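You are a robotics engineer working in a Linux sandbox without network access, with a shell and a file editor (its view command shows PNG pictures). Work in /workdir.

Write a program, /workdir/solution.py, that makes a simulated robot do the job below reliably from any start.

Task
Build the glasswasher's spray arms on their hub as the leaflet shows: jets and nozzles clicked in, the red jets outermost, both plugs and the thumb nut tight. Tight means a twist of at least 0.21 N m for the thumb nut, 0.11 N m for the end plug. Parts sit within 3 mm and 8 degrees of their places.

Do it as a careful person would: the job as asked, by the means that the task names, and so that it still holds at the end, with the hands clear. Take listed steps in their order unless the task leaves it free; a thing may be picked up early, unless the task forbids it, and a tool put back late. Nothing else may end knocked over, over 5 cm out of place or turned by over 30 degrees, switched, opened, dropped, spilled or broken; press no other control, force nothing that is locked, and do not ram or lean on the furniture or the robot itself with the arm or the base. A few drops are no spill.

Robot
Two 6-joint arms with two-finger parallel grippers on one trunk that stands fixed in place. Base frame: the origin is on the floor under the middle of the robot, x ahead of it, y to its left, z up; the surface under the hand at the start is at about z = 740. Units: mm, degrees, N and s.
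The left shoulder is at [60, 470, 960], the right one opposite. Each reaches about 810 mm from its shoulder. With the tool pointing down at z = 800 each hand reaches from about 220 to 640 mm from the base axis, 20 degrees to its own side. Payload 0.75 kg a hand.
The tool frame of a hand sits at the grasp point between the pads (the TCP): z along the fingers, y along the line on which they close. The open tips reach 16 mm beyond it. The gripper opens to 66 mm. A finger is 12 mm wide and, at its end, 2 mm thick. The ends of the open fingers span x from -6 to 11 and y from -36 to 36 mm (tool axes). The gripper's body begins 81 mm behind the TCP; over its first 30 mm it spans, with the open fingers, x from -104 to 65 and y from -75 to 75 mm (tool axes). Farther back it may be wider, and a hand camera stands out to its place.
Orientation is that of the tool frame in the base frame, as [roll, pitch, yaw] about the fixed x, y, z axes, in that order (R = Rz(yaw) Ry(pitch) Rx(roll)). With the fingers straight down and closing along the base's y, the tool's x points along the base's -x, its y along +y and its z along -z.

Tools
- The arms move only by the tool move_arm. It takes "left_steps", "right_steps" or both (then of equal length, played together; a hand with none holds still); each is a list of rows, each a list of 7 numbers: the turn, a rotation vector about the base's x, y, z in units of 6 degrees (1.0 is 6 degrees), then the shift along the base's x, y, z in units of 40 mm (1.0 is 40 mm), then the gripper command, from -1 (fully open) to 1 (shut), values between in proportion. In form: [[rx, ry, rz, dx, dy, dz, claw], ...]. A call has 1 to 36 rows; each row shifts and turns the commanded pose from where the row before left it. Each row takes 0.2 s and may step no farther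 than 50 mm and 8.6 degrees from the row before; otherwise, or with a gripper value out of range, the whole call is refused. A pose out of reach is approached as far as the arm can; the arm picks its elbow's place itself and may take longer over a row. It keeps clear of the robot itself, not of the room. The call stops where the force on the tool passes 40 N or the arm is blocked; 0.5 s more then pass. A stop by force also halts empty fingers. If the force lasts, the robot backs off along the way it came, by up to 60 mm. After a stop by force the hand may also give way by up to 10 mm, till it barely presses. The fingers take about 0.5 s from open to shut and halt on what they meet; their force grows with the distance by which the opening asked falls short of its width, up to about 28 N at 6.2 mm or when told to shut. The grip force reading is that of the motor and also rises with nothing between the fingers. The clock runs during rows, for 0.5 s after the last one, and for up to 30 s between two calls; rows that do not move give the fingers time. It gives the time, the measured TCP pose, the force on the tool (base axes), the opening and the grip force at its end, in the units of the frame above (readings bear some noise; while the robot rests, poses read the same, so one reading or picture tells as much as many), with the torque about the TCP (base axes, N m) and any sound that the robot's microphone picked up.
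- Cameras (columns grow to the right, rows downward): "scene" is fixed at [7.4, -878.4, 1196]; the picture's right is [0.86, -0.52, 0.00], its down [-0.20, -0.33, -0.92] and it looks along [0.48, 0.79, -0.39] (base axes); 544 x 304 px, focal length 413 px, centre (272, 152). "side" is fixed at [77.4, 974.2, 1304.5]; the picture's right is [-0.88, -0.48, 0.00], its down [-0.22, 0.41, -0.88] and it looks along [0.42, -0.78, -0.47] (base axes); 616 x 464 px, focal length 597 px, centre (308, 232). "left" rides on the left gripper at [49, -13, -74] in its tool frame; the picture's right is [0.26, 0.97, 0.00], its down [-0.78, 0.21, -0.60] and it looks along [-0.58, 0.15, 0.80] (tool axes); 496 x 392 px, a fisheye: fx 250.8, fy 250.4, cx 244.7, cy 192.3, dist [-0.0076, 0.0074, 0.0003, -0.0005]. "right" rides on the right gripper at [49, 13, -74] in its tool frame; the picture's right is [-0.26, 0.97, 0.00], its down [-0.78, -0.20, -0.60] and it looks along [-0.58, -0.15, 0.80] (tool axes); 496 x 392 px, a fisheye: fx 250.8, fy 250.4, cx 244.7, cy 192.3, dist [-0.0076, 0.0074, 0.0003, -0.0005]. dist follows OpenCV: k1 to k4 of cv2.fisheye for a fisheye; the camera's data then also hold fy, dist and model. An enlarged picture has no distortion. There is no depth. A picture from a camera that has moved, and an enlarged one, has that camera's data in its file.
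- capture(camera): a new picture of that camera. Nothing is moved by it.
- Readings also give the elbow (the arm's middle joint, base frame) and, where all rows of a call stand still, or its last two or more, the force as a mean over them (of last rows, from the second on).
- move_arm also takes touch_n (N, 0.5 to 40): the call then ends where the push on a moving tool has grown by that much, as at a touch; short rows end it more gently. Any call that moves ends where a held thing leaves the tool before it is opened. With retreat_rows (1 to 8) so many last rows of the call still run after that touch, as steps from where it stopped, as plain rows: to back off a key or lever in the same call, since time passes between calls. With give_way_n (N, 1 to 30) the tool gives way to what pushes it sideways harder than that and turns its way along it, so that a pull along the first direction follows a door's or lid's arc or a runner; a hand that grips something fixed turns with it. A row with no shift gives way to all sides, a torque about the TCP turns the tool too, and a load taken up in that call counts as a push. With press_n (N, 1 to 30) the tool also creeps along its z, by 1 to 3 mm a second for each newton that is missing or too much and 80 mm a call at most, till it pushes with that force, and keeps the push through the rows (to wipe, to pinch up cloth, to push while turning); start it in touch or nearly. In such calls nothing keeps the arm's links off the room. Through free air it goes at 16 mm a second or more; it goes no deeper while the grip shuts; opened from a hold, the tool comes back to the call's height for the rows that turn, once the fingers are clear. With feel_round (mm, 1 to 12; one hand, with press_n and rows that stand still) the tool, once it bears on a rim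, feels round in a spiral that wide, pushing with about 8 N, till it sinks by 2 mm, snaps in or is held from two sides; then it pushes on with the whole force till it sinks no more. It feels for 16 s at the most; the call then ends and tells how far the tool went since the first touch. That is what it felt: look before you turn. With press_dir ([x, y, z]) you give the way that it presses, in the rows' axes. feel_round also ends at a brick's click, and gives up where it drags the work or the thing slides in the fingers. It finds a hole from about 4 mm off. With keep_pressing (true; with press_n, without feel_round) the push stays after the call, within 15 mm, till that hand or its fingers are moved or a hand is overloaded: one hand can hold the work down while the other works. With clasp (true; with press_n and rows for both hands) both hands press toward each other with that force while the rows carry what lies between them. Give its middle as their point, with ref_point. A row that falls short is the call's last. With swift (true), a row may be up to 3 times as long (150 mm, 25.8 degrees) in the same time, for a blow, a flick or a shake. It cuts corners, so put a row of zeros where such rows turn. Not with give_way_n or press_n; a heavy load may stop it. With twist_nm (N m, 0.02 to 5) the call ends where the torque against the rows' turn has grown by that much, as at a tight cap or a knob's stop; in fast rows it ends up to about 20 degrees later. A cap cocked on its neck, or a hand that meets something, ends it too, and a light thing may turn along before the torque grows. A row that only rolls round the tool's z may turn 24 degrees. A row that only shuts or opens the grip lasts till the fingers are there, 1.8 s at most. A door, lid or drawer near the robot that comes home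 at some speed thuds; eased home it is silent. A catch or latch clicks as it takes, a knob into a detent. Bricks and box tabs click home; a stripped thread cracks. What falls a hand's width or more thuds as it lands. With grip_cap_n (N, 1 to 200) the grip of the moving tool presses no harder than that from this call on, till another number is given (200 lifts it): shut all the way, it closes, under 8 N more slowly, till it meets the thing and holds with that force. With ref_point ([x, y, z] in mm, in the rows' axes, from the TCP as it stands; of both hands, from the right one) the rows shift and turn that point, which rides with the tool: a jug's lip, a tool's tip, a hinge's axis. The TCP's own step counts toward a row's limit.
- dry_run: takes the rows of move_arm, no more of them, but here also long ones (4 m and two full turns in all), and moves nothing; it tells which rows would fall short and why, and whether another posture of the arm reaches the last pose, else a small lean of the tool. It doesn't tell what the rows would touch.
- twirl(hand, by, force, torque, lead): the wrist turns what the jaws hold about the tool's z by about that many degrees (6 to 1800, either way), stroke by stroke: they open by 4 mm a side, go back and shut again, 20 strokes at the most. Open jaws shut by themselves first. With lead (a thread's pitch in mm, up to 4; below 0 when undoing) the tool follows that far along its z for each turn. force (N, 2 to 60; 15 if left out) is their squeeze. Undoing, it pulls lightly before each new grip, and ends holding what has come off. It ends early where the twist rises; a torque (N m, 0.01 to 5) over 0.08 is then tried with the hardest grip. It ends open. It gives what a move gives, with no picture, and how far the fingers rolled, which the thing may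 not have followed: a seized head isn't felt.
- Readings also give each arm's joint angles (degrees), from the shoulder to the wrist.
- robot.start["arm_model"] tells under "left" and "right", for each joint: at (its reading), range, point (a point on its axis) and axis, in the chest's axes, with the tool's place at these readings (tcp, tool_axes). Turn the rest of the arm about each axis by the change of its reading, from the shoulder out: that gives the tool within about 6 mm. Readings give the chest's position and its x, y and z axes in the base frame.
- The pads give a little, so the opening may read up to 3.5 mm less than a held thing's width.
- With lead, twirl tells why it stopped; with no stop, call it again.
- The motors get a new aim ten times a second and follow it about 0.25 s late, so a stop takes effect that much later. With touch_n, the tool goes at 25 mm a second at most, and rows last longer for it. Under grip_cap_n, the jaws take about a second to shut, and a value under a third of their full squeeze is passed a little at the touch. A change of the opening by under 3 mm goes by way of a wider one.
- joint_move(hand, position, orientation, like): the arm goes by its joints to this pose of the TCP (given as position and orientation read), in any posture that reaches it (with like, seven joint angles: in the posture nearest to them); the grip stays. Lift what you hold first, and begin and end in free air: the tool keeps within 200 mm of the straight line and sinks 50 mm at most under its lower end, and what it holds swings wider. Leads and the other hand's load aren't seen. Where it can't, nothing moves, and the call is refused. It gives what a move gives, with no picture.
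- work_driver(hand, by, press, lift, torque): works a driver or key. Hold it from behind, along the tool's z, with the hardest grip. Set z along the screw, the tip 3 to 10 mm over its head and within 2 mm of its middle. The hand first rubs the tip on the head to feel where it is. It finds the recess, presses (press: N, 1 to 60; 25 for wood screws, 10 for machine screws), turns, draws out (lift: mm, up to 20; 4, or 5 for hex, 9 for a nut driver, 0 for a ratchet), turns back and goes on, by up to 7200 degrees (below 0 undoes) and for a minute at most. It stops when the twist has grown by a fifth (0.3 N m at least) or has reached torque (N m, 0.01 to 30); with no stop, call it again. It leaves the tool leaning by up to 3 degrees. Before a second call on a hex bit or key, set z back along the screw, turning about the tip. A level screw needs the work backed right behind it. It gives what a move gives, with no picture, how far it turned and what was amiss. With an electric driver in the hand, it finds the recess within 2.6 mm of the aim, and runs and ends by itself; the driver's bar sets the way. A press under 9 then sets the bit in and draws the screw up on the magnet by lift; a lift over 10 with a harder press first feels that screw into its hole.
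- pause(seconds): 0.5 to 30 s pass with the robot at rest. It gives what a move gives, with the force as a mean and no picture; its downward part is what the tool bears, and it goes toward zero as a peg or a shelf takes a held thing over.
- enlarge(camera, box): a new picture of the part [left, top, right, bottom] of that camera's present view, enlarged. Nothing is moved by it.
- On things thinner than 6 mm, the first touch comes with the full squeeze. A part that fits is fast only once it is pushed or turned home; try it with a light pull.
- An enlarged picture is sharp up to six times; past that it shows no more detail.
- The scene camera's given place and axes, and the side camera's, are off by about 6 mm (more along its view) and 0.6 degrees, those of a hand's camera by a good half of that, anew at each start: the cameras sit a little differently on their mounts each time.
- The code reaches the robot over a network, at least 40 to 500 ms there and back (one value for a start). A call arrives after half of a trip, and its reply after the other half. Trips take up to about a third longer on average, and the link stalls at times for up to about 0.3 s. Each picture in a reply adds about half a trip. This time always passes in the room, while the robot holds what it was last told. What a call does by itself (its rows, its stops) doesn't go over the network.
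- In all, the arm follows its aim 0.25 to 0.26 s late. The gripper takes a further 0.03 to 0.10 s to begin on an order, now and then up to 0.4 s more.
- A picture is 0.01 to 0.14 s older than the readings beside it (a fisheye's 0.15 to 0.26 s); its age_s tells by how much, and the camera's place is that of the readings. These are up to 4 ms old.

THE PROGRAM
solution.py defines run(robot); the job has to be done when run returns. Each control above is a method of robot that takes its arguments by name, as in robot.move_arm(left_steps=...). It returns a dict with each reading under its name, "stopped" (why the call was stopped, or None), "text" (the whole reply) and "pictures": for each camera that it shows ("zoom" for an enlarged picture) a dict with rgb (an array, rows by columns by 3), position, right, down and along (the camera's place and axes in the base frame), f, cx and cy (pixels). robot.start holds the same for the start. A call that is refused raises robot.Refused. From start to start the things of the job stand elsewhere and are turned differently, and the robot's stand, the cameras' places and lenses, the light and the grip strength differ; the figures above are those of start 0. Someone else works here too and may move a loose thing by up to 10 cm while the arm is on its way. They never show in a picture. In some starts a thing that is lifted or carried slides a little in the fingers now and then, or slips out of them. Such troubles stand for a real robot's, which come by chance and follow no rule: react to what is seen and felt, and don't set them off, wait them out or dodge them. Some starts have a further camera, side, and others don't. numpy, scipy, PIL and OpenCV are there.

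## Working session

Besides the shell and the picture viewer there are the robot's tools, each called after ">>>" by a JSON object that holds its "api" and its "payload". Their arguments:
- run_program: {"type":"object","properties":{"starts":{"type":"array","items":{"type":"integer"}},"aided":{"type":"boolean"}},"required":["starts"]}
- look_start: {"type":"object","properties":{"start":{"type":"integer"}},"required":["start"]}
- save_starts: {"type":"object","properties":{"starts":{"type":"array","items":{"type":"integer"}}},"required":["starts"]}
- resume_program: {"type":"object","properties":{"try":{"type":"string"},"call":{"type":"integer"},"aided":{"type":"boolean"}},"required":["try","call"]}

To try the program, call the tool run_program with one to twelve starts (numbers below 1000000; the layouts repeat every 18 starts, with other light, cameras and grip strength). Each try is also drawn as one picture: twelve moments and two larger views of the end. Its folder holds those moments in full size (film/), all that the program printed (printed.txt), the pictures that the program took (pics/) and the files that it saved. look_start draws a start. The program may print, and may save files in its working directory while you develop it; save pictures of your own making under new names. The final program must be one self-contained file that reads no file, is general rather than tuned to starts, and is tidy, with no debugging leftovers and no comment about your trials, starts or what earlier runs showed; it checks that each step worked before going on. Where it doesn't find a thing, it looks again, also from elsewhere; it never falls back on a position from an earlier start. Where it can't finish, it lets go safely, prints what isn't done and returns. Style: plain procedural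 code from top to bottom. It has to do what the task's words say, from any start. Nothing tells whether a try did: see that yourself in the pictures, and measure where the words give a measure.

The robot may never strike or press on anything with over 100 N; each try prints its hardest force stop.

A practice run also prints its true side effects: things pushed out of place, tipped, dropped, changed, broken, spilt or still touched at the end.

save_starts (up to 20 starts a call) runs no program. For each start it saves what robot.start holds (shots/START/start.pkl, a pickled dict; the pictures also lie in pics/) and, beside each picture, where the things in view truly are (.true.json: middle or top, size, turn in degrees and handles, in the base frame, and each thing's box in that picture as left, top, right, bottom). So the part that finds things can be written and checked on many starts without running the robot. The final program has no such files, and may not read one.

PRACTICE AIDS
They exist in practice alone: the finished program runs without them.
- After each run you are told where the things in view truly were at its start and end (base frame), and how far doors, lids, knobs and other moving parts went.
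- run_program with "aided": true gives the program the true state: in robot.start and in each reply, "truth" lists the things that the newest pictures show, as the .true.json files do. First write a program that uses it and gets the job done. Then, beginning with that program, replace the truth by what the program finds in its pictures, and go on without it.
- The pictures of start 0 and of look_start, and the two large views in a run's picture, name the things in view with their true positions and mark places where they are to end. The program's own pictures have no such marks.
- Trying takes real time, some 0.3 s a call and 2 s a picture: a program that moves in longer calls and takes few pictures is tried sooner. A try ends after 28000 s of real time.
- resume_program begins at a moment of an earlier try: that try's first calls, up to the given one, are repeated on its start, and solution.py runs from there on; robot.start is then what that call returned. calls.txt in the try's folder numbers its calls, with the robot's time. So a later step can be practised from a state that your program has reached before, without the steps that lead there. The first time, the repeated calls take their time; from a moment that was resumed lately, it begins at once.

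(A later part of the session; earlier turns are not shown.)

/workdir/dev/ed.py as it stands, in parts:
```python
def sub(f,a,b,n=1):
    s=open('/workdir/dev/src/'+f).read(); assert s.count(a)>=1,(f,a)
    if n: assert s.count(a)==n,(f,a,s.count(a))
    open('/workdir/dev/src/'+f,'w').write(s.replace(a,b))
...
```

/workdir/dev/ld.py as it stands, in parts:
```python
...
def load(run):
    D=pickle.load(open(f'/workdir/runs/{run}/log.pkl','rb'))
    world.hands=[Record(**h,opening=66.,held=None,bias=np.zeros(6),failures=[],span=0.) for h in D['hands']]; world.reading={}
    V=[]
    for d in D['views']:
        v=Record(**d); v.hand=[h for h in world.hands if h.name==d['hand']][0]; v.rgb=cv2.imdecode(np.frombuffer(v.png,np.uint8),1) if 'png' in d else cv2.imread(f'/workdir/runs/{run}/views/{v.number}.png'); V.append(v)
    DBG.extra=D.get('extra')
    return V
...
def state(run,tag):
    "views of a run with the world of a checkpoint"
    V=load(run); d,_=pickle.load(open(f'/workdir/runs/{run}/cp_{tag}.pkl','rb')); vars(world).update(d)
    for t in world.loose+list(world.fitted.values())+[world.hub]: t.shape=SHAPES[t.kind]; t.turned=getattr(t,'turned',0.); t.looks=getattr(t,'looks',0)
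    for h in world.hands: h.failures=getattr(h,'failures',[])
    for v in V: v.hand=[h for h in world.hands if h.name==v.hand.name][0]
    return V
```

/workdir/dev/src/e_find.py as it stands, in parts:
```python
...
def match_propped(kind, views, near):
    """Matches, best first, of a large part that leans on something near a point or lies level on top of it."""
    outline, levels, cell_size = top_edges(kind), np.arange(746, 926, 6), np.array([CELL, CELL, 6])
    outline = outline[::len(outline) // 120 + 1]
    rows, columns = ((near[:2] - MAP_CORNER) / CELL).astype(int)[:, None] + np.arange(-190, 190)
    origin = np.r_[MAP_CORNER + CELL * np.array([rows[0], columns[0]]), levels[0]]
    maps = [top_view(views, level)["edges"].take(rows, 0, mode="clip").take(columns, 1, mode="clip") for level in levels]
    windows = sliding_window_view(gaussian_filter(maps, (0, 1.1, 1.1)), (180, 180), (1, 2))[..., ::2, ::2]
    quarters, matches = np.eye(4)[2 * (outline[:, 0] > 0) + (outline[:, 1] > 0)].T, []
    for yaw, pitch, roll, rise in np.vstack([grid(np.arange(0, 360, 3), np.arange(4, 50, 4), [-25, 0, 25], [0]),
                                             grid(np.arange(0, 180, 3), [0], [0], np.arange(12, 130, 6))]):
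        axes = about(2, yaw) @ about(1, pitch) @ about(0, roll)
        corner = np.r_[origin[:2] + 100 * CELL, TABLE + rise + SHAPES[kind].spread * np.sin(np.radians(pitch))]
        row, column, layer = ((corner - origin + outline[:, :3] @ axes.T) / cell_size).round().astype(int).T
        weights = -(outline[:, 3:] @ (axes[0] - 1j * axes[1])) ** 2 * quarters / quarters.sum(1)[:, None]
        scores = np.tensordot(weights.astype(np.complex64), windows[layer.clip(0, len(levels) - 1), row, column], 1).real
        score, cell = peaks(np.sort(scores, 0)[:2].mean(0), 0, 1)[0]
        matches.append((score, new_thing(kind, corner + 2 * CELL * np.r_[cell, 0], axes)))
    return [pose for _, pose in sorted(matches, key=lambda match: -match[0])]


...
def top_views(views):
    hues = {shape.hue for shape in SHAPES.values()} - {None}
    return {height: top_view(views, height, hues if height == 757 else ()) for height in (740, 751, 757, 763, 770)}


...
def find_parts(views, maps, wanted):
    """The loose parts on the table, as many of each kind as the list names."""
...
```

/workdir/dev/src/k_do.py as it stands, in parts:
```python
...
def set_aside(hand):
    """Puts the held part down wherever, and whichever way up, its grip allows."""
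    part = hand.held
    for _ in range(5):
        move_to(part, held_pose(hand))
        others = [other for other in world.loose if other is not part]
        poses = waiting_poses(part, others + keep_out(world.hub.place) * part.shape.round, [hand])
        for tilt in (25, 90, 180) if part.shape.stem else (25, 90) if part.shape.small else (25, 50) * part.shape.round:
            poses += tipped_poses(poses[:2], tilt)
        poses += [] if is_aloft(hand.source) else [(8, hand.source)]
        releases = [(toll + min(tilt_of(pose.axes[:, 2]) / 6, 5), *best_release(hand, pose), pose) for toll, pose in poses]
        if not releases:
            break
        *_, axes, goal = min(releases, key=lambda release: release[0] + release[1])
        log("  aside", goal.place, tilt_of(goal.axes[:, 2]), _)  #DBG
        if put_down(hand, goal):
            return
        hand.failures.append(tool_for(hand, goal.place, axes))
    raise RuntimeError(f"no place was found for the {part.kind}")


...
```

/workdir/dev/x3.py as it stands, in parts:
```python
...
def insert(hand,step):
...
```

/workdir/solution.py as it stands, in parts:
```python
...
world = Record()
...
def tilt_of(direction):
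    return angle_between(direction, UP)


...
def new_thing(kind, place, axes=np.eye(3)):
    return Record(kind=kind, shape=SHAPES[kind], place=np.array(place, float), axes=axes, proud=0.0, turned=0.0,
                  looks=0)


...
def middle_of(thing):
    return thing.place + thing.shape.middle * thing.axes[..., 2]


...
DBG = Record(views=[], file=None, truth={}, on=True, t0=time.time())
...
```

```bash
cd /workdir; cat > /tmp/e.py <<'E'
exec(open('/workdir/dev/ed.py').read())
sub('e_find.py','matches.append((score, new_thing(kind, corner + 2','matches.append((score - 0.06 * (pitch == 0), new_thing(kind, corner + 2')
sub('k_do.py','tilt_of(goal.axes[:, 2]), _)  #DBG','tilt_of(goal.axes[:, 2]), _)  #DBG')
E
python3 /tmp/e.py; cat > dev/t_prop.py <<'E'
exec(open('/workdir/dev/ld.py').read())
V=state('037_start80',11); world.reading={}; world.last_held={'rinse arm':np.array([380,164,930.])}
hands=world.hands; W=load('038_start80'); world.hands=hands
for v in W: v.hand=[h for h in world.hands if h.name==v.hand.name][0]
for views in (V[151:173],W[1:23]):
    t0=time.time(); P=find_parts(views,top_views(views),['rinse arm']); print([(p.kind,middle_of(p)) for p in P],time.time()-t0)
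E
OMP_NUM_THREADS=1 python3 dev/t_prop.py; dev/mkfinal.sh; python3 -m pyflakes solution.py 2>&1 | head; grep -n "log(\|DBG\|traceback\|debug\|checkpoint" solution.py; awk 'length>130' solution.py | wc -l; cat dev/src/b_calib.py
python3 - <<'E'
import ast,re
s=open('/workdir/solution.py').read(); t=ast.parse(s)
names=[n.name for n in t.body if isinstance(n,ast.FunctionDef)]+[x.id for n in t.body if isinstance(n,ast.Assign) for tt in n.targets for x in ast.walk(tt) if isinstance(x,ast.Name)]
print('unused',[n for n in names if len(re.findall(r'\b'+n+r'\b',s))<2]); print('dups',{n for n in names if names.count(n)>1})
import builtins
top=set(names)|set(dir(builtins))|{a.asname or a.name for n in t.body if isinstance(n,(ast.Import,ast.ImportFrom)) for a in n.names}
for f in t.body:
    if isinstance(f,ast.FunctionDef):
        st={x.id for x in ast.walk(f) if isinstance(x,ast.Name) and isinstance(x.ctx,ast.Store)}|{a.arg for x in ast.walk(f) if isinstance(x,ast.arguments) for a in x.args+([x.vararg] if x.vararg else [])+([x.kwarg] if x.kwarg else [])}|{x.name for x in ast.walk(f) if isinstance(x,(ast.FunctionDef,ast.ExceptHandler))}
        ld={x.id for x in ast.walk(f) if isinstance(x,ast.Name) and isinstance(x.ctx,ast.Load)}
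        if ld-st-top: print(f.name,'undefined',ld-st-top)
        u=st-ld-{'_',f.name,None}
        if u: print(f.name,'unused',u)
E
```

```text
outline rinse arm 0.29 [282. 408. 741.]
   support 0.25
propped rinse arm [445.4 239.5 816.2] [-12.1  27.8 -23.8] 0.7 1131 0
[('rinse arm', array([445.4, 239.5, 816.2]))] 35.558741092681885
outline rinse arm 0.28 [282. 378. 741.]
   support 0.21
propped rinse arm [457.9 273.1 808.7] [-16.8  24.3 -19.5] 0.72 1144 2
[('rinse arm', array([457.9, 273.1, 808.7]))] 35.009589195251465
2427 solution.py
python3.13: No module named pyflakes
547:    return np.log(rgb.astype(np.float32) + 25)
6
# ---------------------------------------------------------------- calibration

def feature_matches(views):
    """View numbers and camera rays of the features that two pictures share."""
    sift, found = cv2.SIFT_create(1200, contrastThreshold=0.012, enable_precise_upscale=True), []
    for view in views:
        keys, marks = sift.detectAndCompute(cv2.cvtColor(view.rgb, cv2.COLOR_RGB2GRAY), clear_of_fingers(view, 3))
        found.append((to_rays(view.lens, np.array([key.pt for key in keys])),
                      np.sqrt(marks / marks.sum(1, keepdims=True))))
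    pairs, first, second = [], [], []
    for i, (rays_i, marks_i) in enumerate(found):
        for j, (rays_j, marks_j) in enumerate(found[:i]):
            likeness = marks_i @ marks_j.T
            best, rows = likeness.argmax(1), np.arange(len(likeness))
            top, mutual = likeness[rows, best], likeness.argmax(0)[best] == rows
            likeness[rows, best] = 0
            good = mutual & (1 - top < 0.62 * (1 - likeness.max(1)))
            pairs += [(i, j)] * good.sum()
            first.append(rays_i[good])
            second.append(rays_j[best[good]])
    return np.array(pairs), np.vstack(first), np.vstack(second)


def set_calibration(values, views):
    for hand, own in zip(world.hands, values.reshape(2, 12)):
        hand.offset = own[:6]
        hand.mount = (hand.given_mount[0] + own[6:9], turn(own[9:]) @ hand.given_mount[1])
    for view in views:
        locate_view(view)


def calibrate(views):
    """Finds the joints' true zeros and the cameras' true mounts, so that the rays of shared features meet.

    Returns the points where they meet.
    """
    pairs, first, second = feature_matches(views)
    spread = np.tile([0.7, 0.7, 0.7, 2.5, 2.5, 2.5, 2.5, 2.5, 2.5, 0.3, 0.3, 0.3], 2)

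    def misfit(values):
        set_calibration(values, views)
        places, axes = np.array([view.place for view in views]), np.array([view.axes for view in views])
        a, b = apply(axes[pairs[:, 0]], first), apply(axes[pairs[:, 1]], second)
        base, across = places[pairs[:, 1]] - places[pairs[:, 0]], np.cross(a, b)
        skew = (base * across).sum(1) / np.hypot(norm(np.cross(base, a)), norm(np.cross(base, b)))
        ranges = [(np.cross(base, ray) * across).sum(1) / (norm(across) ** 2 + 1e-9) for ray in (b, a)]
        ahead = (np.minimum(*ranges) > 60) & (np.maximum(*ranges) < 2500)
        return np.degrees(skew), ahead, places[pairs[:, 0]] + ranges[0][:, None] * a

    values = np.zeros(24)
    for scale in np.r_[np.geomspace(3, 0.1, 16), [0.1] * 4]:
        skew, ahead, _ = misfit(values)
        slopes = np.stack([(misfit(values + 0.01 * step)[0] - skew) / 0.01 for step in np.eye(24)], 1)
        weight = ahead / (1 + (skew / scale) ** 2) ** 2 / (2 * scale) ** 2
        normal = slopes.T @ (weight[:, None] * slopes) + np.diag(spread ** -2.0)
        values = values - np.linalg.solve(normal, slopes.T @ (weight * skew) + values / spread ** 2)
    skew, ahead, points = misfit(values)
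    agree = ahead & (np.abs(skew) < 0.15)
    log("calibration", len(skew), agree.sum(), values, np.sqrt(np.diag(np.linalg.inv(normal))) * 10)  #DBG
    DBG.cal = values  #DBG
    return points[agree]


unused ['run']
dups set()
```

```bash
cd /workdir; cp -r dev/src dev/src_039; cp solution.py dev/solution_039.py
```

```text
(no output)
```

>>> {"api": "run_program", "payload": {"starts": [88,89,90,91,92,93,94,95,96,97,98,99]}}

```text
start 88: the program ran to its end; ended at 1388 s after 854 calls; force stops 0; side effects: none; picture: runs/039_start88/film.png
truly, at the start (base frame, mm): spray arm hub middle [471.0, -297.0, 816.0], turned -119.0 degrees; scrap screen middle [555.0, -620.0, 757.0], turned -90.0 degrees; bearing ring middle [436.0, -8.0, 754.0], turned 172.0 degrees; wash arm middle [516.0, -104.0, 751.0], turned -173.0 degrees; spacer sleeve middle [389.0, 240.0, 753.0], turned -44.0 degrees; rinse arm middle [465.0, 89.0, 756.0], turned -90.0 degrees; thrust washer middle [609.0, 261.0, 744.0], turned -128.0 degrees; thumb nut middle [593.0, -500.0, 754.0], turned -71.0 degrees; wash jet middle [640.0, -493.0, 751.0], turned 138.0 degrees; wash jet middle [348.0, -782.0, 751.0], turned 101.0 degrees; wash jet middle [559.0, -446.0, 751.0], turned 154.0 degrees; wash jet middle [518.0, -726.0, 751.0], turned -13.0 degrees; drive jet middle [427.0, -453.0, 751.0], turned -111.0 degrees; drive jet middle [433.0, -730.0, 751.0], turned -74.0 degrees; end plug middle [284.0, -372.0, 756.0], turned -118.0 degrees; end plug middle [281.0, -430.0, 756.0], turned 164.0 degrees
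truly, at the end (base frame, mm): spray arm hub middle [471.0, -297.0, 816.0], turned -119.0 degrees; scrap screen middle [471.0, -298.0, 766.0], turned -40.0 degrees; bearing ring middle [471.0, -297.0, 801.0], turned 160.0 degrees; wash arm middle [471.0, -297.0, 818.0], turned -119.0 degrees; spacer sleeve middle [471.0, -297.0, 842.0], turned -104.0 degrees; rinse arm middle [471.0, -297.0, 863.0], turned -118.0 degrees; thrust washer middle [471.0, -297.0, 875.0], turned 160.0 degrees; thumb nut middle [471.0, -297.0, 889.0], turned -47.0 degrees; wash jet middle [495.0, -256.0, 831.0], turned -171.0 degrees; wash jet middle [510.0, -228.0, 831.0], turned -80.0 degrees; wash jet middle [432.0, -367.0, 831.0], turned -174.0 degrees; wash jet middle [447.0, -339.0, 831.0], turned 29.0 degrees; drive jet middle [526.0, -200.0, 831.0], turned -1.0 degrees; drive jet middle [416.0, -395.0, 831.0], turned -21.0 degrees; end plug middle [391.0, -438.0, 835.0], turned -125.0 degrees; end plug middle [551.0, -156.0, 835.0], turned 158.0 degrees
The spray arms are built.

start 89: the program ran to its end; ended at 1428 s after 853 calls; force stops 0; side effects: none; picture: runs/039_start89/film.png
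truly, at the start (base frame, mm): spray arm hub middle [562.0, -186.0, 816.0], turned 109.0 degrees; scrap screen middle [555.0, -520.0, 757.0], turned -90.0 degrees; bearing ring middle [484.0, 20.0, 746.0], turned 43.0 degrees; wash arm middle [490.0, 115.0, 759.0], turned 0.0 degrees; spacer sleeve middle [461.0, 354.0, 753.0], turned 129.0 degrees; rinse arm middle [490.0, 190.0, 756.0], turned -90.0 degrees; thrust washer middle [523.0, 365.0, 744.0], turned 32.0 degrees; thumb nut middle [403.0, -656.0, 750.0], turned 59.0 degrees; wash jet middle [422.0, -320.0, 751.0], turned -167.0 degrees; wash jet middle [484.0, -378.0, 755.0], turned 109.0 degrees; wash jet middle [556.0, -632.0, 751.0], turned -39.0 degrees; wash jet middle [592.0, -409.0, 755.0], turned -153.0 degrees; drive jet middle [312.0, -185.0, 751.0], turned -105.0 degrees; drive jet middle [381.0, -327.0, 751.0], turned -116.0 degrees; end plug middle [329.0, -324.0, 756.0], turned -4.0 degrees; end plug middle [475.0, -656.0, 756.0], turned -84.0 degrees
truly, at the end (base frame, mm): spray arm hub middle [502.0, -221.0, 816.0], turned 110.0 degrees; scrap screen middle [502.0, -221.0, 766.0], turned -63.0 degrees; bearing ring middle [501.0, -221.0, 801.0], turned 45.0 degrees; wash arm middle [502.0, -221.0, 818.0], turned 111.0 degrees; spacer sleeve middle [501.0, -221.0, 842.0], turned 50.0 degrees; rinse arm middle [502.0, -221.0, 863.0], turned 110.0 degrees; thrust washer middle [501.0, -221.0, 875.0], turned -112.0 degrees; thumb nut middle [502.0, -221.0, 889.0], turned 117.0 degrees; wash jet middle [530.0, -296.0, 831.0], turned -157.0 degrees; wash jet middle [474.0, -146.0, 831.0], turned 159.0 degrees; wash jet middle [518.0, -266.0, 831.0], turned 25.0 degrees; wash jet middle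 [485.0, -176.0, 831.0], turned -142.0 degrees; drive jet middle [541.0, -326.0, 831.0], turned -129.0 degrees; drive jet middle [462.0, -116.0, 831.0], turned -98.0 degrees; end plug middle [445.0, -69.0, 835.0], turned 34.0 degrees; end plug middle [558.0, -373.0, 835.0], turned -32.0 degrees
The spray arms are built.

start 90: the program ran to its end; ended at 1705 s after 905 calls; force stops 0; side effects: none; picture: runs/039_start90/film.png
truly, at the start (base frame, mm): spray arm hub middle [501.0, 114.0, 816.0], turned 77.0 degrees; scrap screen middle [551.0, -278.0, 757.0], turned -90.0 degrees; bearing ring middle [695.0, 560.0, 746.0], turned -22.0 degrees; wash arm middle [509.0, 306.0, 759.0], turned -1.0 degrees; spacer sleeve middle [344.0, 477.0, 761.0], turned -119.0 degrees; rinse arm middle [511.0, 381.0, 756.0], turned -91.0 degrees; thrust washer middle [339.0, 149.0, 744.0], turned 96.0 degrees; thumb nut middle [268.0, -390.0, 750.0], turned 133.0 degrees; wash jet middle [581.0, -59.0, 751.0], turned 150.0 degrees; wash jet middle [322.0, -77.0, 751.0], turned -138.0 degrees; wash jet middle [276.0, 37.0, 751.0], turned 13.0 degrees; wash jet middle [321.0, 4.0, 751.0], turned 120.0 degrees; drive jet middle [481.0, -471.0, 751.0], turned -5.0 degrees; drive jet middle [599.0, -106.0, 751.0], turned -171.0 degrees; end plug middle [414.0, -117.0, 756.0], turned 150.0 degrees; end plug middle [522.0, -437.0, 756.0], turned 15.0 degrees
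truly, at the end (base frame, mm): spray arm hub middle [430.0, 134.0, 816.0], turned 75.0 degrees; scrap screen middle [429.0, 134.0, 766.0], turned -108.0 degrees; bearing ring middle [430.0, 134.0, 801.0], turned -93.0 degrees; wash arm middle [430.0, 134.0, 818.0], turned -105.0 degrees; spacer sleeve middle [430.0, 134.0, 842.0], turned -164.0 degrees; rinse arm middle [430.0, 134.0, 863.0], turned -106.0 degrees; thrust washer middle [429.0, 134.0, 875.0], turned 14.0 degrees; thumb nut middle [430.0, 134.0, 889.0], turned 68.0 degrees; wash jet middle [451.0, 211.0, 831.0], turned 158.0 degrees; wash jet middle [408.0, 57.0, 831.0], turned -164.0 degrees; wash jet middle [417.0, 88.0, 831.0], turned 3.0 degrees; wash jet middle [442.0, 180.0, 831.0], turned 145.0 degrees; drive jet middle [400.0, 26.0, 831.0], turned 89.0 degrees; drive jet middle [459.0, 242.0, 831.0], turned -97.0 degrees; end plug middle [387.0, -22.0, 835.0], turned 172.0 degrees; end plug middle [472.0, 290.0, 835.0], turned 130.0 degrees
The spray arms are built.

start 91: the program ran to its end; ended at 1723 s after 982 calls; force stops 0; side effects: none; picture: runs/039_start91/film.png
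truly, at the start (base frame, mm): spray arm hub middle [545.0, 0.0, 816.0], turned -90.0 degrees; scrap screen middle [605.0, -370.0, 757.0], turned -90.0 degrees; bearing ring middle [623.0, 162.0, 746.0], turned 68.0 degrees; wash arm middle [540.0, 265.0, 759.0], turned 0.0 degrees; spacer sleeve middle [539.0, 140.0, 753.0], turned -57.0 degrees; rinse arm middle [540.0, 340.0, 756.0], turned -90.0 degrees; thrust washer middle [339.0, 200.0, 744.0], turned 75.0 degrees; thumb nut middle [582.0, -507.0, 750.0], turned 11.0 degrees; wash jet middle [367.0, -259.0, 755.0], turned 58.0 degrees; wash jet middle [432.0, -148.0, 751.0], turned 72.0 degrees; wash jet middle [337.0, -393.0, 751.0], turned 15.0 degrees; wash jet middle [367.0, -309.0, 755.0], turned 89.0 degrees; drive jet middle [575.0, -191.0, 751.0], turned -94.0 degrees; drive jet middle [379.0, -44.0, 751.0], turned 122.0 degrees; end plug middle [525.0, -183.0, 756.0], turned 77.0 degrees; end plug middle [546.0, -271.0, 760.0], turned -11.0 degrees
truly, at the end (base frame, mm): spray arm hub middle [410.0, 42.0, 816.0], turned -87.0 degrees; scrap screen middle [410.0, 42.0, 766.0], turned -98.0 degrees; bearing ring middle [410.0, 42.0, 801.0], turned 42.0 degrees; wash arm middle [410.0, 42.0, 818.0], turned -87.0 degrees; spacer sleeve middle [410.0, 42.0, 842.0], turned -62.0 degrees; rinse arm middle [410.0, 42.0, 863.0], turned -86.0 degrees; thrust washer middle [410.0, 42.0, 875.0], turned 106.0 degrees; thumb nut middle [410.0, 42.0, 889.0], turned 110.0 degrees; wash jet middle [407.0, 121.0, 831.0], turned 136.0 degrees; wash jet middle [412.0, -6.0, 831.0], turned 80.0 degrees; wash jet middle [414.0, -38.0, 831.0], turned 66.0 degrees; wash jet middle [408.0, 89.0, 831.0], turned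 -156.0 degrees; drive jet middle [415.0, -70.0, 831.0], turned -87.0 degrees; drive jet middle [405.0, 153.0, 831.0], turned 58.0 degrees; end plug middle [403.0, 203.0, 835.0], turned 22.0 degrees; end plug middle [417.0, -120.0, 835.0], turned 27.0 degrees
The spray arms are built.

start 92: the program ran to its end; ended at 1573 s after 862 calls; force stops 0; side effects: none; picture: runs/039_start92/film.png
truly, at the start (base frame, mm): spray arm hub middle [557.0, -203.0, 816.0], turned 8.0 degrees; scrap screen middle [555.0, -520.0, 757.0], turned -90.0 degrees; bearing ring middle [465.0, 20.0, 746.0], turned -133.0 degrees; wash arm middle [490.0, 115.0, 759.0], turned 0.0 degrees; spacer sleeve middle [574.0, 253.0, 761.0], turned 111.0 degrees; rinse arm middle [490.0, 190.0, 756.0], turned -90.0 degrees; thrust washer middle [392.0, 352.0, 744.0], turned 5.0 degrees; thumb nut middle [358.0, -336.0, 750.0], turned 18.0 degrees; wash jet middle [663.0, -351.0, 751.0], turned -156.0 degrees; wash jet middle [316.0, -114.0, 751.0], turned -143.0 degrees; wash jet middle [287.0, -400.0, 751.0], turned 2.0 degrees; wash jet middle [362.0, -667.0, 751.0], turned -152.0 degrees; drive jet middle [643.0, -402.0, 751.0], turned -15.0 degrees; drive jet middle [549.0, -334.0, 751.0], turned 127.0 degrees; end plug middle [316.0, -648.0, 756.0], turned 168.0 degrees; end plug middle [495.0, -404.0, 760.0], turned -77.0 degrees
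truly, at the end (base frame, mm): spray arm hub middle [399.0, -229.0, 816.0], turned 12.0 degrees; scrap screen middle [399.0, -230.0, 766.0], turned -54.0 degrees; bearing ring middle [399.0, -229.0, 801.0], turned -110.0 degrees; wash arm middle [399.0, -229.0, 818.0], turned 10.0 degrees; spacer sleeve middle [399.0, -230.0, 842.0], turned 51.0 degrees; rinse arm middle [399.0, -229.0, 863.0], turned 13.0 degrees; thrust washer middle [399.0, -229.0, 875.0], turned 24.0 degrees; thumb nut middle [399.0, -229.0, 889.0], turned 1.0 degrees; wash jet middle [478.0, -215.0, 831.0], turned -139.0 degrees; wash jet middle [352.0, -238.0, 831.0], turned -153.0 degrees; wash jet middle [320.0, -244.0, 831.0], turned 42.0 degrees; wash jet middle [446.0, -221.0, 831.0], turned -84.0 degrees; drive jet middle [509.0, -210.0, 831.0], turned 20.0 degrees; drive jet middle [289.0, -249.0, 831.0], turned 161.0 degrees; end plug middle [558.0, -201.0, 835.0], turned -111.0 degrees; end plug middle [239.0, -258.0, 835.0], turned -25.0 degrees
The spray arms are built.

start 93: the program ran to its end; ended at 1284 s after 797 calls; force stops 0; side effects: none; picture: runs/039_start93/film.png
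truly, at the start (base frame, mm): spray arm hub middle [457.0, 28.0, 816.0], turned -83.0 degrees; scrap screen middle [555.0, -320.0, 757.0], turned -90.0 degrees; bearing ring middle [526.0, 448.0, 754.0], turned 5.0 degrees; wash arm middle [490.0, 315.0, 759.0], turned 0.0 degrees; spacer sleeve middle [565.0, 181.0, 753.0], turned -173.0 degrees; rinse arm middle [479.0, 596.0, 748.0], turned 90.0 degrees; thrust washer middle [634.0, 374.0, 752.0], turned -97.0 degrees; thumb nut middle [635.0, 63.0, 750.0], turned -61.0 degrees; wash jet middle [532.0, -417.0, 749.0], turned 133.0 degrees; wash jet middle [671.0, -273.0, 751.0], turned 140.0 degrees; wash jet middle [523.0, -129.0, 751.0], turned -150.0 degrees; wash jet middle [281.0, -341.0, 751.0], turned 102.0 degrees; drive jet middle [438.0, -439.0, 751.0], turned 24.0 degrees; drive jet middle [421.0, -132.0, 751.0], turned 73.0 degrees; end plug middle [294.0, -101.0, 756.0], turned 71.0 degrees; end plug middle [312.0, -186.0, 760.0], turned -100.0 degrees
truly, at the end (base frame, mm): spray arm hub middle [423.0, 61.0, 816.0], turned -80.0 degrees; scrap screen middle [423.0, 61.0, 766.0], turned 8.0 degrees; bearing ring middle [423.0, 61.0, 801.0], turned -51.0 degrees; wash arm middle [423.0, 61.0, 818.0], turned -82.0 degrees; spacer sleeve middle [423.0, 61.0, 842.0], turned 174.0 degrees; rinse arm middle [423.0, 61.0, 863.0], turned 100.0 degrees; thrust washer middle [423.0, 61.0, 875.0], turned -138.0 degrees; thumb nut middle [423.0, 61.0, 889.0], turned -90.0 degrees; wash jet middle [412.0, 140.0, 831.0], turned 8.0 degrees; wash jet middle [417.0, 109.0, 831.0], turned 177.0 degrees; wash jet middle [430.0, 13.0, 831.0], turned 170.0 degrees; wash jet middle [434.0, -18.0, 831.0],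 turned 25.0 degrees; drive jet middle [408.0, 172.0, 831.0], turned 104.0 degrees; drive jet middle [438.0, -50.0, 831.0], turned 75.0 degrees; end plug middle [445.0, -99.0, 835.0], turned 66.0 degrees; end plug middle [401.0, 222.0, 835.0], turned -105.0 degrees
The spray arms are built.

start 94: the program ran to its end; ended at 1580 s after 950 calls; force stops 0; side effects: none; picture: runs/039_start94/film.png
truly, at the start (base frame, mm): spray arm hub middle [501.0, 55.0, 816.0], turned -92.0 degrees; scrap screen middle [555.0, -320.0, 757.0], turned -90.0 degrees; bearing ring middle [667.0, 342.0, 754.0], turned -31.0 degrees; wash arm middle [645.0, 62.0, 751.0], turned -89.0 degrees; spacer sleeve middle [400.0, 353.0, 761.0], turned 5.0 degrees; rinse arm middle [479.0, 509.0, 756.0], turned 81.0 degrees; thrust washer middle [345.0, 129.0, 744.0], turned -180.0 degrees; thumb nut middle [405.0, -117.0, 750.0], turned 36.0 degrees; wash jet middle [599.0, -206.0, 755.0], turned 126.0 degrees; wash jet middle [331.0, 7.0, 751.0], turned 123.0 degrees; wash jet middle [335.0, -77.0, 751.0], turned -13.0 degrees; wash jet middle [398.0, 53.0, 751.0], turned 64.0 degrees; drive jet middle [382.0, 6.0, 751.0], turned 116.0 degrees; drive jet middle [271.0, -335.0, 751.0], turned -29.0 degrees; end plug middle [277.0, -405.0, 756.0], turned -52.0 degrees; end plug middle [352.0, -132.0, 752.0], turned -170.0 degrees
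truly, at the end (base frame, mm): spray arm hub middle [401.0, 96.0, 816.0], turned -84.0 degrees; scrap screen middle [402.0, 96.0, 766.0], turned -90.0 degrees; bearing ring middle [402.0, 96.0, 801.0], turned -67.0 degrees; wash arm middle [402.0, 96.0, 818.0], turned -84.0 degrees; spacer sleeve middle [402.0, 96.0, 842.0], turned -29.0 degrees; rinse arm middle [401.0, 96.0, 863.0], turned 97.0 degrees; thrust washer middle [401.0, 96.0, 875.0], turned 178.0 degrees; thumb nut middle [401.0, 96.0, 889.0], turned 12.0 degrees; wash jet middle [393.0, 176.0, 831.0], turned 177.0 degrees; wash jet middle [396.0, 144.0, 831.0], turned 142.0 degrees; wash jet middle [411.0, 17.0, 831.0], turned -20.0 degrees; wash jet middle [407.0, 48.0, 831.0], turned 57.0 degrees; drive jet middle [414.0, -15.0, 831.0], turned 68.0 degrees; drive jet middle [389.0, 207.0, 831.0], turned 52.0 degrees; end plug middle [420.0, -65.0, 835.0], turned 3.0 degrees; end plug middle [383.0, 257.0, 835.0], turned -68.0 degrees
The spray arms are built.

start 95: the program ran to its end; ended at 1632 s after 995 calls; force stops 0; side effects: none; picture: runs/039_start95/film.png
truly, at the start (base frame, mm): spray arm hub middle [435.0, 169.0, 816.0], turned 91.0 degrees; scrap screen middle [555.0, -220.0, 757.0], turned -90.0 degrees; bearing ring middle [619.0, 569.0, 754.0], turned 165.0 degrees; wash arm middle [651.0, 160.0, 751.0], turned -95.0 degrees; spacer sleeve middle [356.0, 327.0, 753.0], turned -36.0 degrees; rinse arm middle [488.0, 507.0, 756.0], turned -90.0 degrees; thrust washer middle [660.0, 495.0, 752.0], turned 118.0 degrees; thumb nut middle [574.0, 45.0, 750.0], turned 148.0 degrees; wash jet middle [583.0, 108.0, 751.0], turned -20.0 degrees; wash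 jet middle [516.0, -130.0, 755.0], turned 156.0 degrees; wash jet middle [483.0, -355.0, 751.0], turned 109.0 degrees; wash jet middle [305.0, -331.0, 751.0], turned 82.0 degrees; drive jet middle [312.0, 61.0, 751.0], turned 167.0 degrees; drive jet middle [314.0, -212.0, 755.0], turned -41.0 degrees; end plug middle [347.0, -1.0, 756.0], turned 113.0 degrees; end plug middle [286.0, -105.0, 756.0], turned 34.0 degrees
truly, at the end (base frame, mm): spray arm hub middle [447.0, 102.0, 816.0], turned 91.0 degrees; scrap screen middle [447.0, 103.0, 766.0], turned -23.0 degrees; bearing ring middle [446.0, 103.0, 801.0], turned 110.0 degrees; wash arm middle [447.0, 103.0, 818.0], turned -90.0 degrees; spacer sleeve middle [447.0, 103.0, 842.0], turned -64.0 degrees; rinse arm middle [447.0, 103.0, 863.0], turned -88.0 degrees; thrust washer middle [446.0, 103.0, 875.0], turned 119.0 degrees; thumb nut middle [447.0, 102.0, 889.0], turned 81.0 degrees; wash jet middle [447.0, 55.0, 831.0], turned 2.0 degrees; wash jet middle [447.0, 151.0, 831.0], turned -171.0 degrees; wash jet middle [446.0, 23.0, 831.0], turned 105.0 degrees; wash jet middle [447.0, 183.0, 831.0], turned 69.0 degrees; drive jet middle [446.0, -9.0, 831.0], turned 161.0 degrees; drive jet middle [447.0, 215.0, 831.0], turned 48.0 degrees; end plug middle [446.0, -59.0, 835.0], turned 125.0 degrees; end plug middle [447.0, 265.0, 835.0], turned 94.0 degrees
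The spray arms are built.

start 96: the program ran to its end; ended at 1751 s after 1038 calls; force stops 0; side effects: none; picture: runs/039_start96/film.png
truly, at the start (base frame, mm): spray arm hub middle [565.0, 150.0, 816.0], turned -23.0 degrees; scrap screen middle [605.0, -270.0, 757.0], turned -90.0 degrees; bearing ring middle [544.0, 511.0, 754.0], turned 7.0 degrees; wash arm middle [540.0, 365.0, 759.0], turned 0.0 degrees; spacer sleeve middle [583.0, 602.0, 753.0], turned -107.0 degrees; rinse arm middle [540.0, 440.0, 756.0], turned -90.0 degrees; thrust washer middle [432.0, 496.0, 752.0], turned -47.0 degrees; thumb nut middle [670.0, -79.0, 750.0], turned 98.0 degrees; wash jet middle [515.0, 6.0, 751.0], turned -133.0 degrees; wash jet middle [365.0, -241.0, 753.0], turned 75.0 degrees; wash jet middle [412.0, -60.0, 751.0], turned 59.0 degrees; wash jet middle [451.0, -72.0, 751.0], turned 75.0 degrees; drive jet middle [338.0, -285.0, 751.0], turned -31.0 degrees; drive jet middle [341.0, 14.0, 751.0], turned 146.0 degrees; end plug middle [383.0, -410.0, 756.0], turned 83.0 degrees; end plug middle [741.0, -212.0, 756.0], turned -145.0 degrees
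truly, at the end (base frame, mm): spray arm hub middle [434.0, 190.0, 816.0], turned -18.0 degrees; scrap screen middle [433.0, 190.0, 766.0], turned -143.0 degrees; bearing ring middle [433.0, 190.0, 801.0], turned -27.0 degrees; wash arm middle [433.0, 191.0, 818.0], turned -18.0 degrees; spacer sleeve middle [434.0, 191.0, 842.0], turned -153.0 degrees; rinse arm middle [433.0, 191.0, 863.0], turned 162.0 degrees; thrust washer middle [433.0, 191.0, 875.0], turned -80.0 degrees; thumb nut middle [434.0, 190.0, 889.0], turned 121.0 degrees; wash jet middle [479.0, 176.0, 831.0], turned -135.0 degrees; wash jet middle [357.0, 215.0, 831.0], turned -173.0 degrees; wash jet middle [510.0, 166.0, 831.0], turned 66.0 degrees; wash jet middle [388.0, 205.0, 831.0], turned 124.0 degrees; drive jet middle [327.0, 225.0, 831.0], turned 48.0 degrees; drive jet middle [540.0, 157.0, 831.0], turned 176.0 degrees; end plug middle [588.0, 141.0, 835.0], turned 172.0 degrees; end plug middle [279.0, 240.0, 835.0], turned -54.0 degrees
The spray arms are built.

start 97: the program ran to its end; ended at 1766 s after 918 calls; force stops 0; side effects: none; picture: runs/039_start97/film.png
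truly, at the start (base frame, mm): spray arm hub middle [564.0, 45.0, 816.0], turned -73.0 degrees; scrap screen middle [543.0, -309.0, 757.0], turned -8.0 degrees; bearing ring middle [561.0, 218.0, 746.0], turned -145.0 degrees; wash arm middle [473.0, 346.0, 759.0], turned -4.0 degrees; spacer sleeve middle [336.0, 170.0, 753.0], turned 46.0 degrees; rinse arm middle [477.0, 421.0, 756.0], turned -94.0 degrees; thrust washer middle [462.0, 202.0, 744.0], turned 135.0 degrees; thumb nut middle [316.0, -123.0, 750.0], turned -158.0 degrees; wash jet middle [673.0, -185.0, 751.0], turned -128.0 degrees; wash jet middle [591.0, -185.0, 755.0], turned 13.0 degrees; wash jet middle [469.0, -177.0, 756.0], turned 78.0 degrees; wash jet middle [346.0, 107.0, 751.0], turned -133.0 degrees; drive jet middle [420.0, -419.0, 751.0], turned 108.0 degrees; drive jet middle [540.0, -136.0, 751.0], turned 130.0 degrees; end plug middle [407.0, -131.0, 756.0], turned -91.0 degrees; end plug middle [355.0, -49.0, 756.0], turned -159.0 degrees
truly, at the end (base frame, mm): spray arm hub middle [392.0, 89.0, 816.0], turned -70.0 degrees; scrap screen middle [393.0, 89.0, 766.0], turned -11.0 degrees; bearing ring middle [392.0, 89.0, 801.0], turned -177.0 degrees; wash arm middle [392.0, 89.0, 818.0], turned -68.0 degrees; spacer sleeve middle [392.0, 89.0, 842.0], turned 48.0 degrees; rinse arm middle [392.0, 89.0, 863.0], turned -70.0 degrees; thrust washer middle [392.0, 90.0, 875.0], turned 119.0 degrees; thumb nut middle [392.0, 89.0, 889.0], turned -132.0 degrees; wash jet middle [362.0, 163.0, 831.0], turned 59.0 degrees; wash jet middle [374.0, 134.0, 831.0], turned -14.0 degrees; wash jet middle [422.0, 15.0, 831.0], turned 97.0 degrees; wash jet middle [410.0, 45.0, 831.0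], turned -133.0 degrees; drive jet middle [350.0, 193.0, 831.0], turned -159.0 degrees; drive jet middle [434.0, -15.0, 831.0], turned 153.0 degrees; end plug middle [331.0, 239.0, 835.0], turned -136.0 degrees; end plug middle [453.0, -61.0, 835.0], turned -154.0 degrees
The spray arms are built.

start 98: the program ran to its end; ended at 1647 s after 882 calls; force stops 0; side effects: none; picture: runs/039_start98/film.png
truly, at the start (base frame, mm): spray arm hub middle [496.0, 166.0, 816.0], turned -96.0 degrees; scrap screen middle [555.0, -270.0, 757.0], turned -90.0 degrees; bearing ring middle [543.0, 598.0, 746.0], turned 150.0 degrees; wash arm middle [653.0, 121.0, 751.0], turned -95.0 degrees; spacer sleeve middle [456.0, 374.0, 761.0], turned -171.0 degrees; rinse arm middle [490.0, 440.0, 756.0], turned -90.0 degrees; thrust washer middle [439.0, 501.0, 752.0], turned -152.0 degrees; thumb nut middle [380.0, 105.0, 750.0], turned 103.0 degrees; wash jet middle [398.0, -302.0, 758.0], turned -28.0 degrees; wash jet middle [528.0, -138.0, 755.0], turned -131.0 degrees; wash jet middle [653.0, -344.0, 751.0], turned -163.0 degrees; wash jet middle [290.0, -144.0, 751.0], turned -109.0 degrees; drive jet middle [375.0, -382.0, 751.0], turned -141.0 degrees; drive jet middle [484.0, -163.0, 755.0], turned 117.0 degrees; end plug middle [702.0, -163.0, 756.0], turned 22.0 degrees; end plug middle [273.0, -188.0, 756.0], turned 67.0 degrees
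truly, at the end (base frame, mm): spray arm hub middle [349.0, 169.0, 816.0], turned -98.0 degrees; scrap screen middle [349.0, 169.0, 766.0], turned -86.0 degrees; bearing ring middle [349.0, 169.0, 801.0], turned 88.0 degrees; wash arm middle [349.0, 169.0, 818.0], turned -98.0 degrees; spacer sleeve middle [349.0, 169.0, 842.0], turned 158.0 degrees; rinse arm middle [349.0, 170.0, 863.0], turned -97.0 degrees; thrust washer middle [349.0, 169.0, 875.0], turned 164.0 degrees; thumb nut middle [349.0, 169.0, 889.0], turned 106.0 degrees; wash jet middle [361.0, 248.0, 831.0], turned -90.0 degrees; wash jet middle [338.0, 90.0, 831.0], turned -102.0 degrees; wash jet middle [342.0, 122.0, 831.0], turned -108.0 degrees; wash jet middle [356.0, 217.0, 831.0], turned -103.0 degrees; drive jet middle [366.0, 280.0, 831.0], turned 65.0 degrees; drive jet middle [333.0, 58.0, 831.0], turned -177.0 degrees; end plug middle [373.0, 329.0, 835.0], turned 172.0 degrees; end plug middle [326.0, 9.0, 835.0], turned 109.0 degrees
The spray arms are built.

start 99: the program ran to its end; ended at 322 s after 186 calls; force stops 0; side effects: none; picture: runs/039_start99/film.png
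truly, at the start (base frame, mm): spray arm hub middle [579.0, 80.0, 816.0], turned -2.0 degrees; scrap screen middle [554.0, -293.0, 757.0], turned -53.0 degrees; bearing ring middle [645.0, 510.0, 755.0], turned 25.0 degrees; wash arm middle [476.0, 335.0, 759.0], turned -5.0 degrees; spacer sleeve middle [613.0, 224.0, 753.0], turned -47.0 degrees; rinse arm middle [412.0, 208.0, 748.0], turned -82.0 degrees; thrust washer middle [514.0, 482.0, 752.0], turned 123.0 degrees; thumb nut middle [509.0, -101.0, 750.0], turned -180.0 degrees; wash jet middle [318.0, -30.0, 751.0], turned -129.0 degrees; wash jet middle [549.0, -462.0, 751.0], turned -3.0 degrees; wash jet middle [681.0, -245.0, 751.0], turned 70.0 degrees; wash jet middle [486.0, -446.0, 751.0], turned 82.0 degrees; drive jet middle [430.0, -423.0, 751.0], turned 21.0 degrees; drive jet middle [603.0, -95.0, 751.0], turned 30.0 degrees; end plug middle [436.0, 58.0, 756.0], turned 48.0 degrees; end plug middle [329.0, -122.0, 756.0], turned 7.0 degrees
truly, at the end (base frame, mm): spray arm hub middle [392.0, 154.0, 816.0], turned -6.0 degrees; scrap screen middle [392.0, 154.0, 766.0], turned -74.0 degrees; bearing ring middle [637.0, 509.0, 755.0], turned 25.0 degrees; wash arm middle [467.0, 335.0, 759.0], turned -5.0 degrees; spacer sleeve middle [613.0, 224.0, 753.0], turned -47.0 degrees; rinse arm middle [473.0, 426.0, 756.0], turned -91.0 degrees; thrust washer middle [505.0, 482.0, 752.0], turned 123.0 degrees; thumb nut middle [509.0, -101.0, 750.0], turned -180.0 degrees; wash jet middle [318.0, -30.0, 751.0], turned -129.0 degrees; wash jet middle [549.0, -462.0, 751.0], turned -3.0 degrees; wash jet middle [681.0, -245.0, 751.0], turned 70.0 degrees; wash jet middle [486.0, -446.0, 751.0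], turned 82.0 degrees; drive jet middle [430.0, -423.0, 751.0], turned 21.0 degrees; drive jet middle [603.0, -95.0, 751.0], turned 30.0 degrees; end plug middle [297.0, -63.0, 756.0], turned 13.0 degrees; end plug middle [329.0, -122.0, 756.0], turned 7.0 degrees
Stopped: the bearing ring is stuck fast where it lies
Not done: bearing ring, wash arm, end plug, end plug, red jet, red jet, blue jet, blue jet, blue jet, blue jet, spacer sleeve, rinse arm, nozzle, nozzle, nozzle, nozzle, thrust washer, thumb nut
```

```bash
cd /workdir; ls runs/039_start88; ls runs/039_start88/pics | tail -8; ls runs/039_start88/film; cat runs/039_start88/pics/$(ls runs/039_start88/pics | grep json | tail -1) | head -c 700
```

```text
calls.txt
film
film.png
pics
printed.txt
solution.py
814_zoom.json
814_zoom.png
907_zoom.json
907_zoom.png
908_zoom.json
908_zoom.png
909_zoom.json
909_zoom.png
00_0s.png
01_44s.png
02_119s.png
03_170s.png
04_242s.png
05_338s.png
06_474s.png
07_651s.png
08_894s.png
09_1046s.png
10_1225s.png
11_1388s.png
{"position": [434.9, -331.5, 1021.6], "right": [-0.6337, 0.7711, 0.0619], "down": [0.6483, 0.4859, 0.5862], "along": [0.4219, 0.4117, -0.8078], "f": 603.9, "cx": 242.1, "cy": 445.8, "age_s": 0.172}
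```

View /workdir/runs/039_start93/film.png

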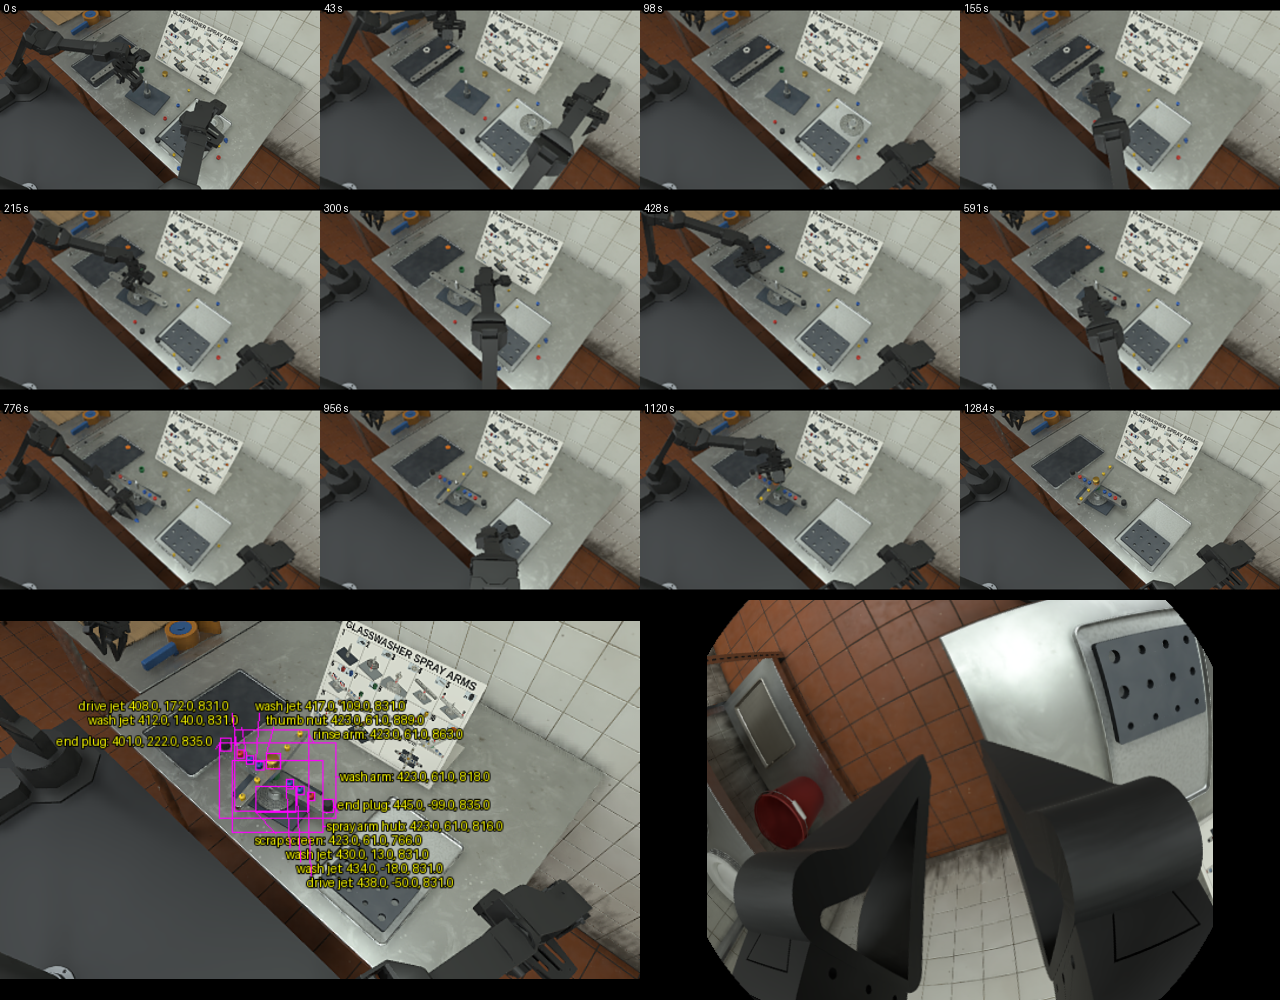

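```bash
cd /workdir; sed -n '100,104p' runs/039_start88/calls.txt | cut -c1-250; for s in 88 89 90 91 92 93 94 95 96 97 98 99; do echo $s snap $(grep -c -i snap runs/039_start$s/calls.txt) pop $(grep -c -i "pop" runs/039_start$s/calls.txt) thud $(grep -c -i thud runs/039_start$s/calls.txt) left $(grep -c "left the tool" runs/039_start$s/calls.txt) pause $(grep -c "pause" runs/039_start$s/calls.txt) capture $(grep -c "capture" runs/039_start$s/calls.txt); done
cat > dev/fin.py <<'E'
import sys,glob,cv2,numpy as np,re
sys.path.insert(0,'/workdir/dev')
run=sys.argv[1]; T=[]
for d in sorted(glob.glob(f'/workdir/runs/{run}_start*'),key=lambda d:int(d.split('start')[-1])):
    f=sorted(glob.glob(d+'/film/11_*.png'))[0]; im=cv2.imread(f); h=cv2.cvtColor(im,cv2.COLOR_BGR2HSV)
    z=sorted(glob.glob(d+'/pics/*_zoom.png'),key=lambda p:int(p.split('/')[-1].split('_')[0]))
    a=cv2.resize(cv2.imread(z[-2]),(400,400)); 
    b=cv2.resize(im,(int(400*im.shape[1]/im.shape[0]),400)); b=cv2.copyMakeBorder(b,0,0,0,max(0,720-b.shape[1]),0)[:,:720]
    t=np.hstack([b,a]); cv2.putText(t,d.split('start')[-1],(5,30),0,1,(0,255,255),2); T.append(t)
for k in range(0,len(T),6):
    P=T[k:k+6]; P+= [0*P[0]]*(6-len(P)); cv2.imwrite(f'/workdir/dev/fin{k//6}.png',np.vstack([np.hstack(P[i:i+2]) for i in (0,2,4)]))
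E
python3 dev/fin.py 039
```

```text
100 175.2 s move_arm
101 178.8 s move_arm
102 178.9 s enlarge
103 179.1 s enlarge
104 179.2 s enlarge
88 snap 0 pop 0 thud 0 left 0 pause 0 capture 44
89 snap 0 pop 0 thud 0 left 0 pause 0 capture 44
90 snap 0 pop 0 thud 0 left 0 pause 0 capture 22
91 snap 0 pop 0 thud 0 left 0 pause 0 capture 22
92 snap 0 pop 0 thud 0 left 0 pause 0 capture 22
93 snap 0 pop 0 thud 0 left 0 pause 0 capture 22
94 snap 0 pop 0 thud 0 left 0 pause 0 capture 22
95 snap 0 pop 0 thud 0 left 0 pause 0 capture 44
96 snap 0 pop 0 thud 0 left 0 pause 0 capture 22
97 snap 0 pop 0 thud 0 left 0 pause 0 capture 44
98 snap 0 pop 0 thud 0 left 0 pause 0 capture 44
99 snap 0 pop 0 thud 0 left 0 pause 0 capture 22
```

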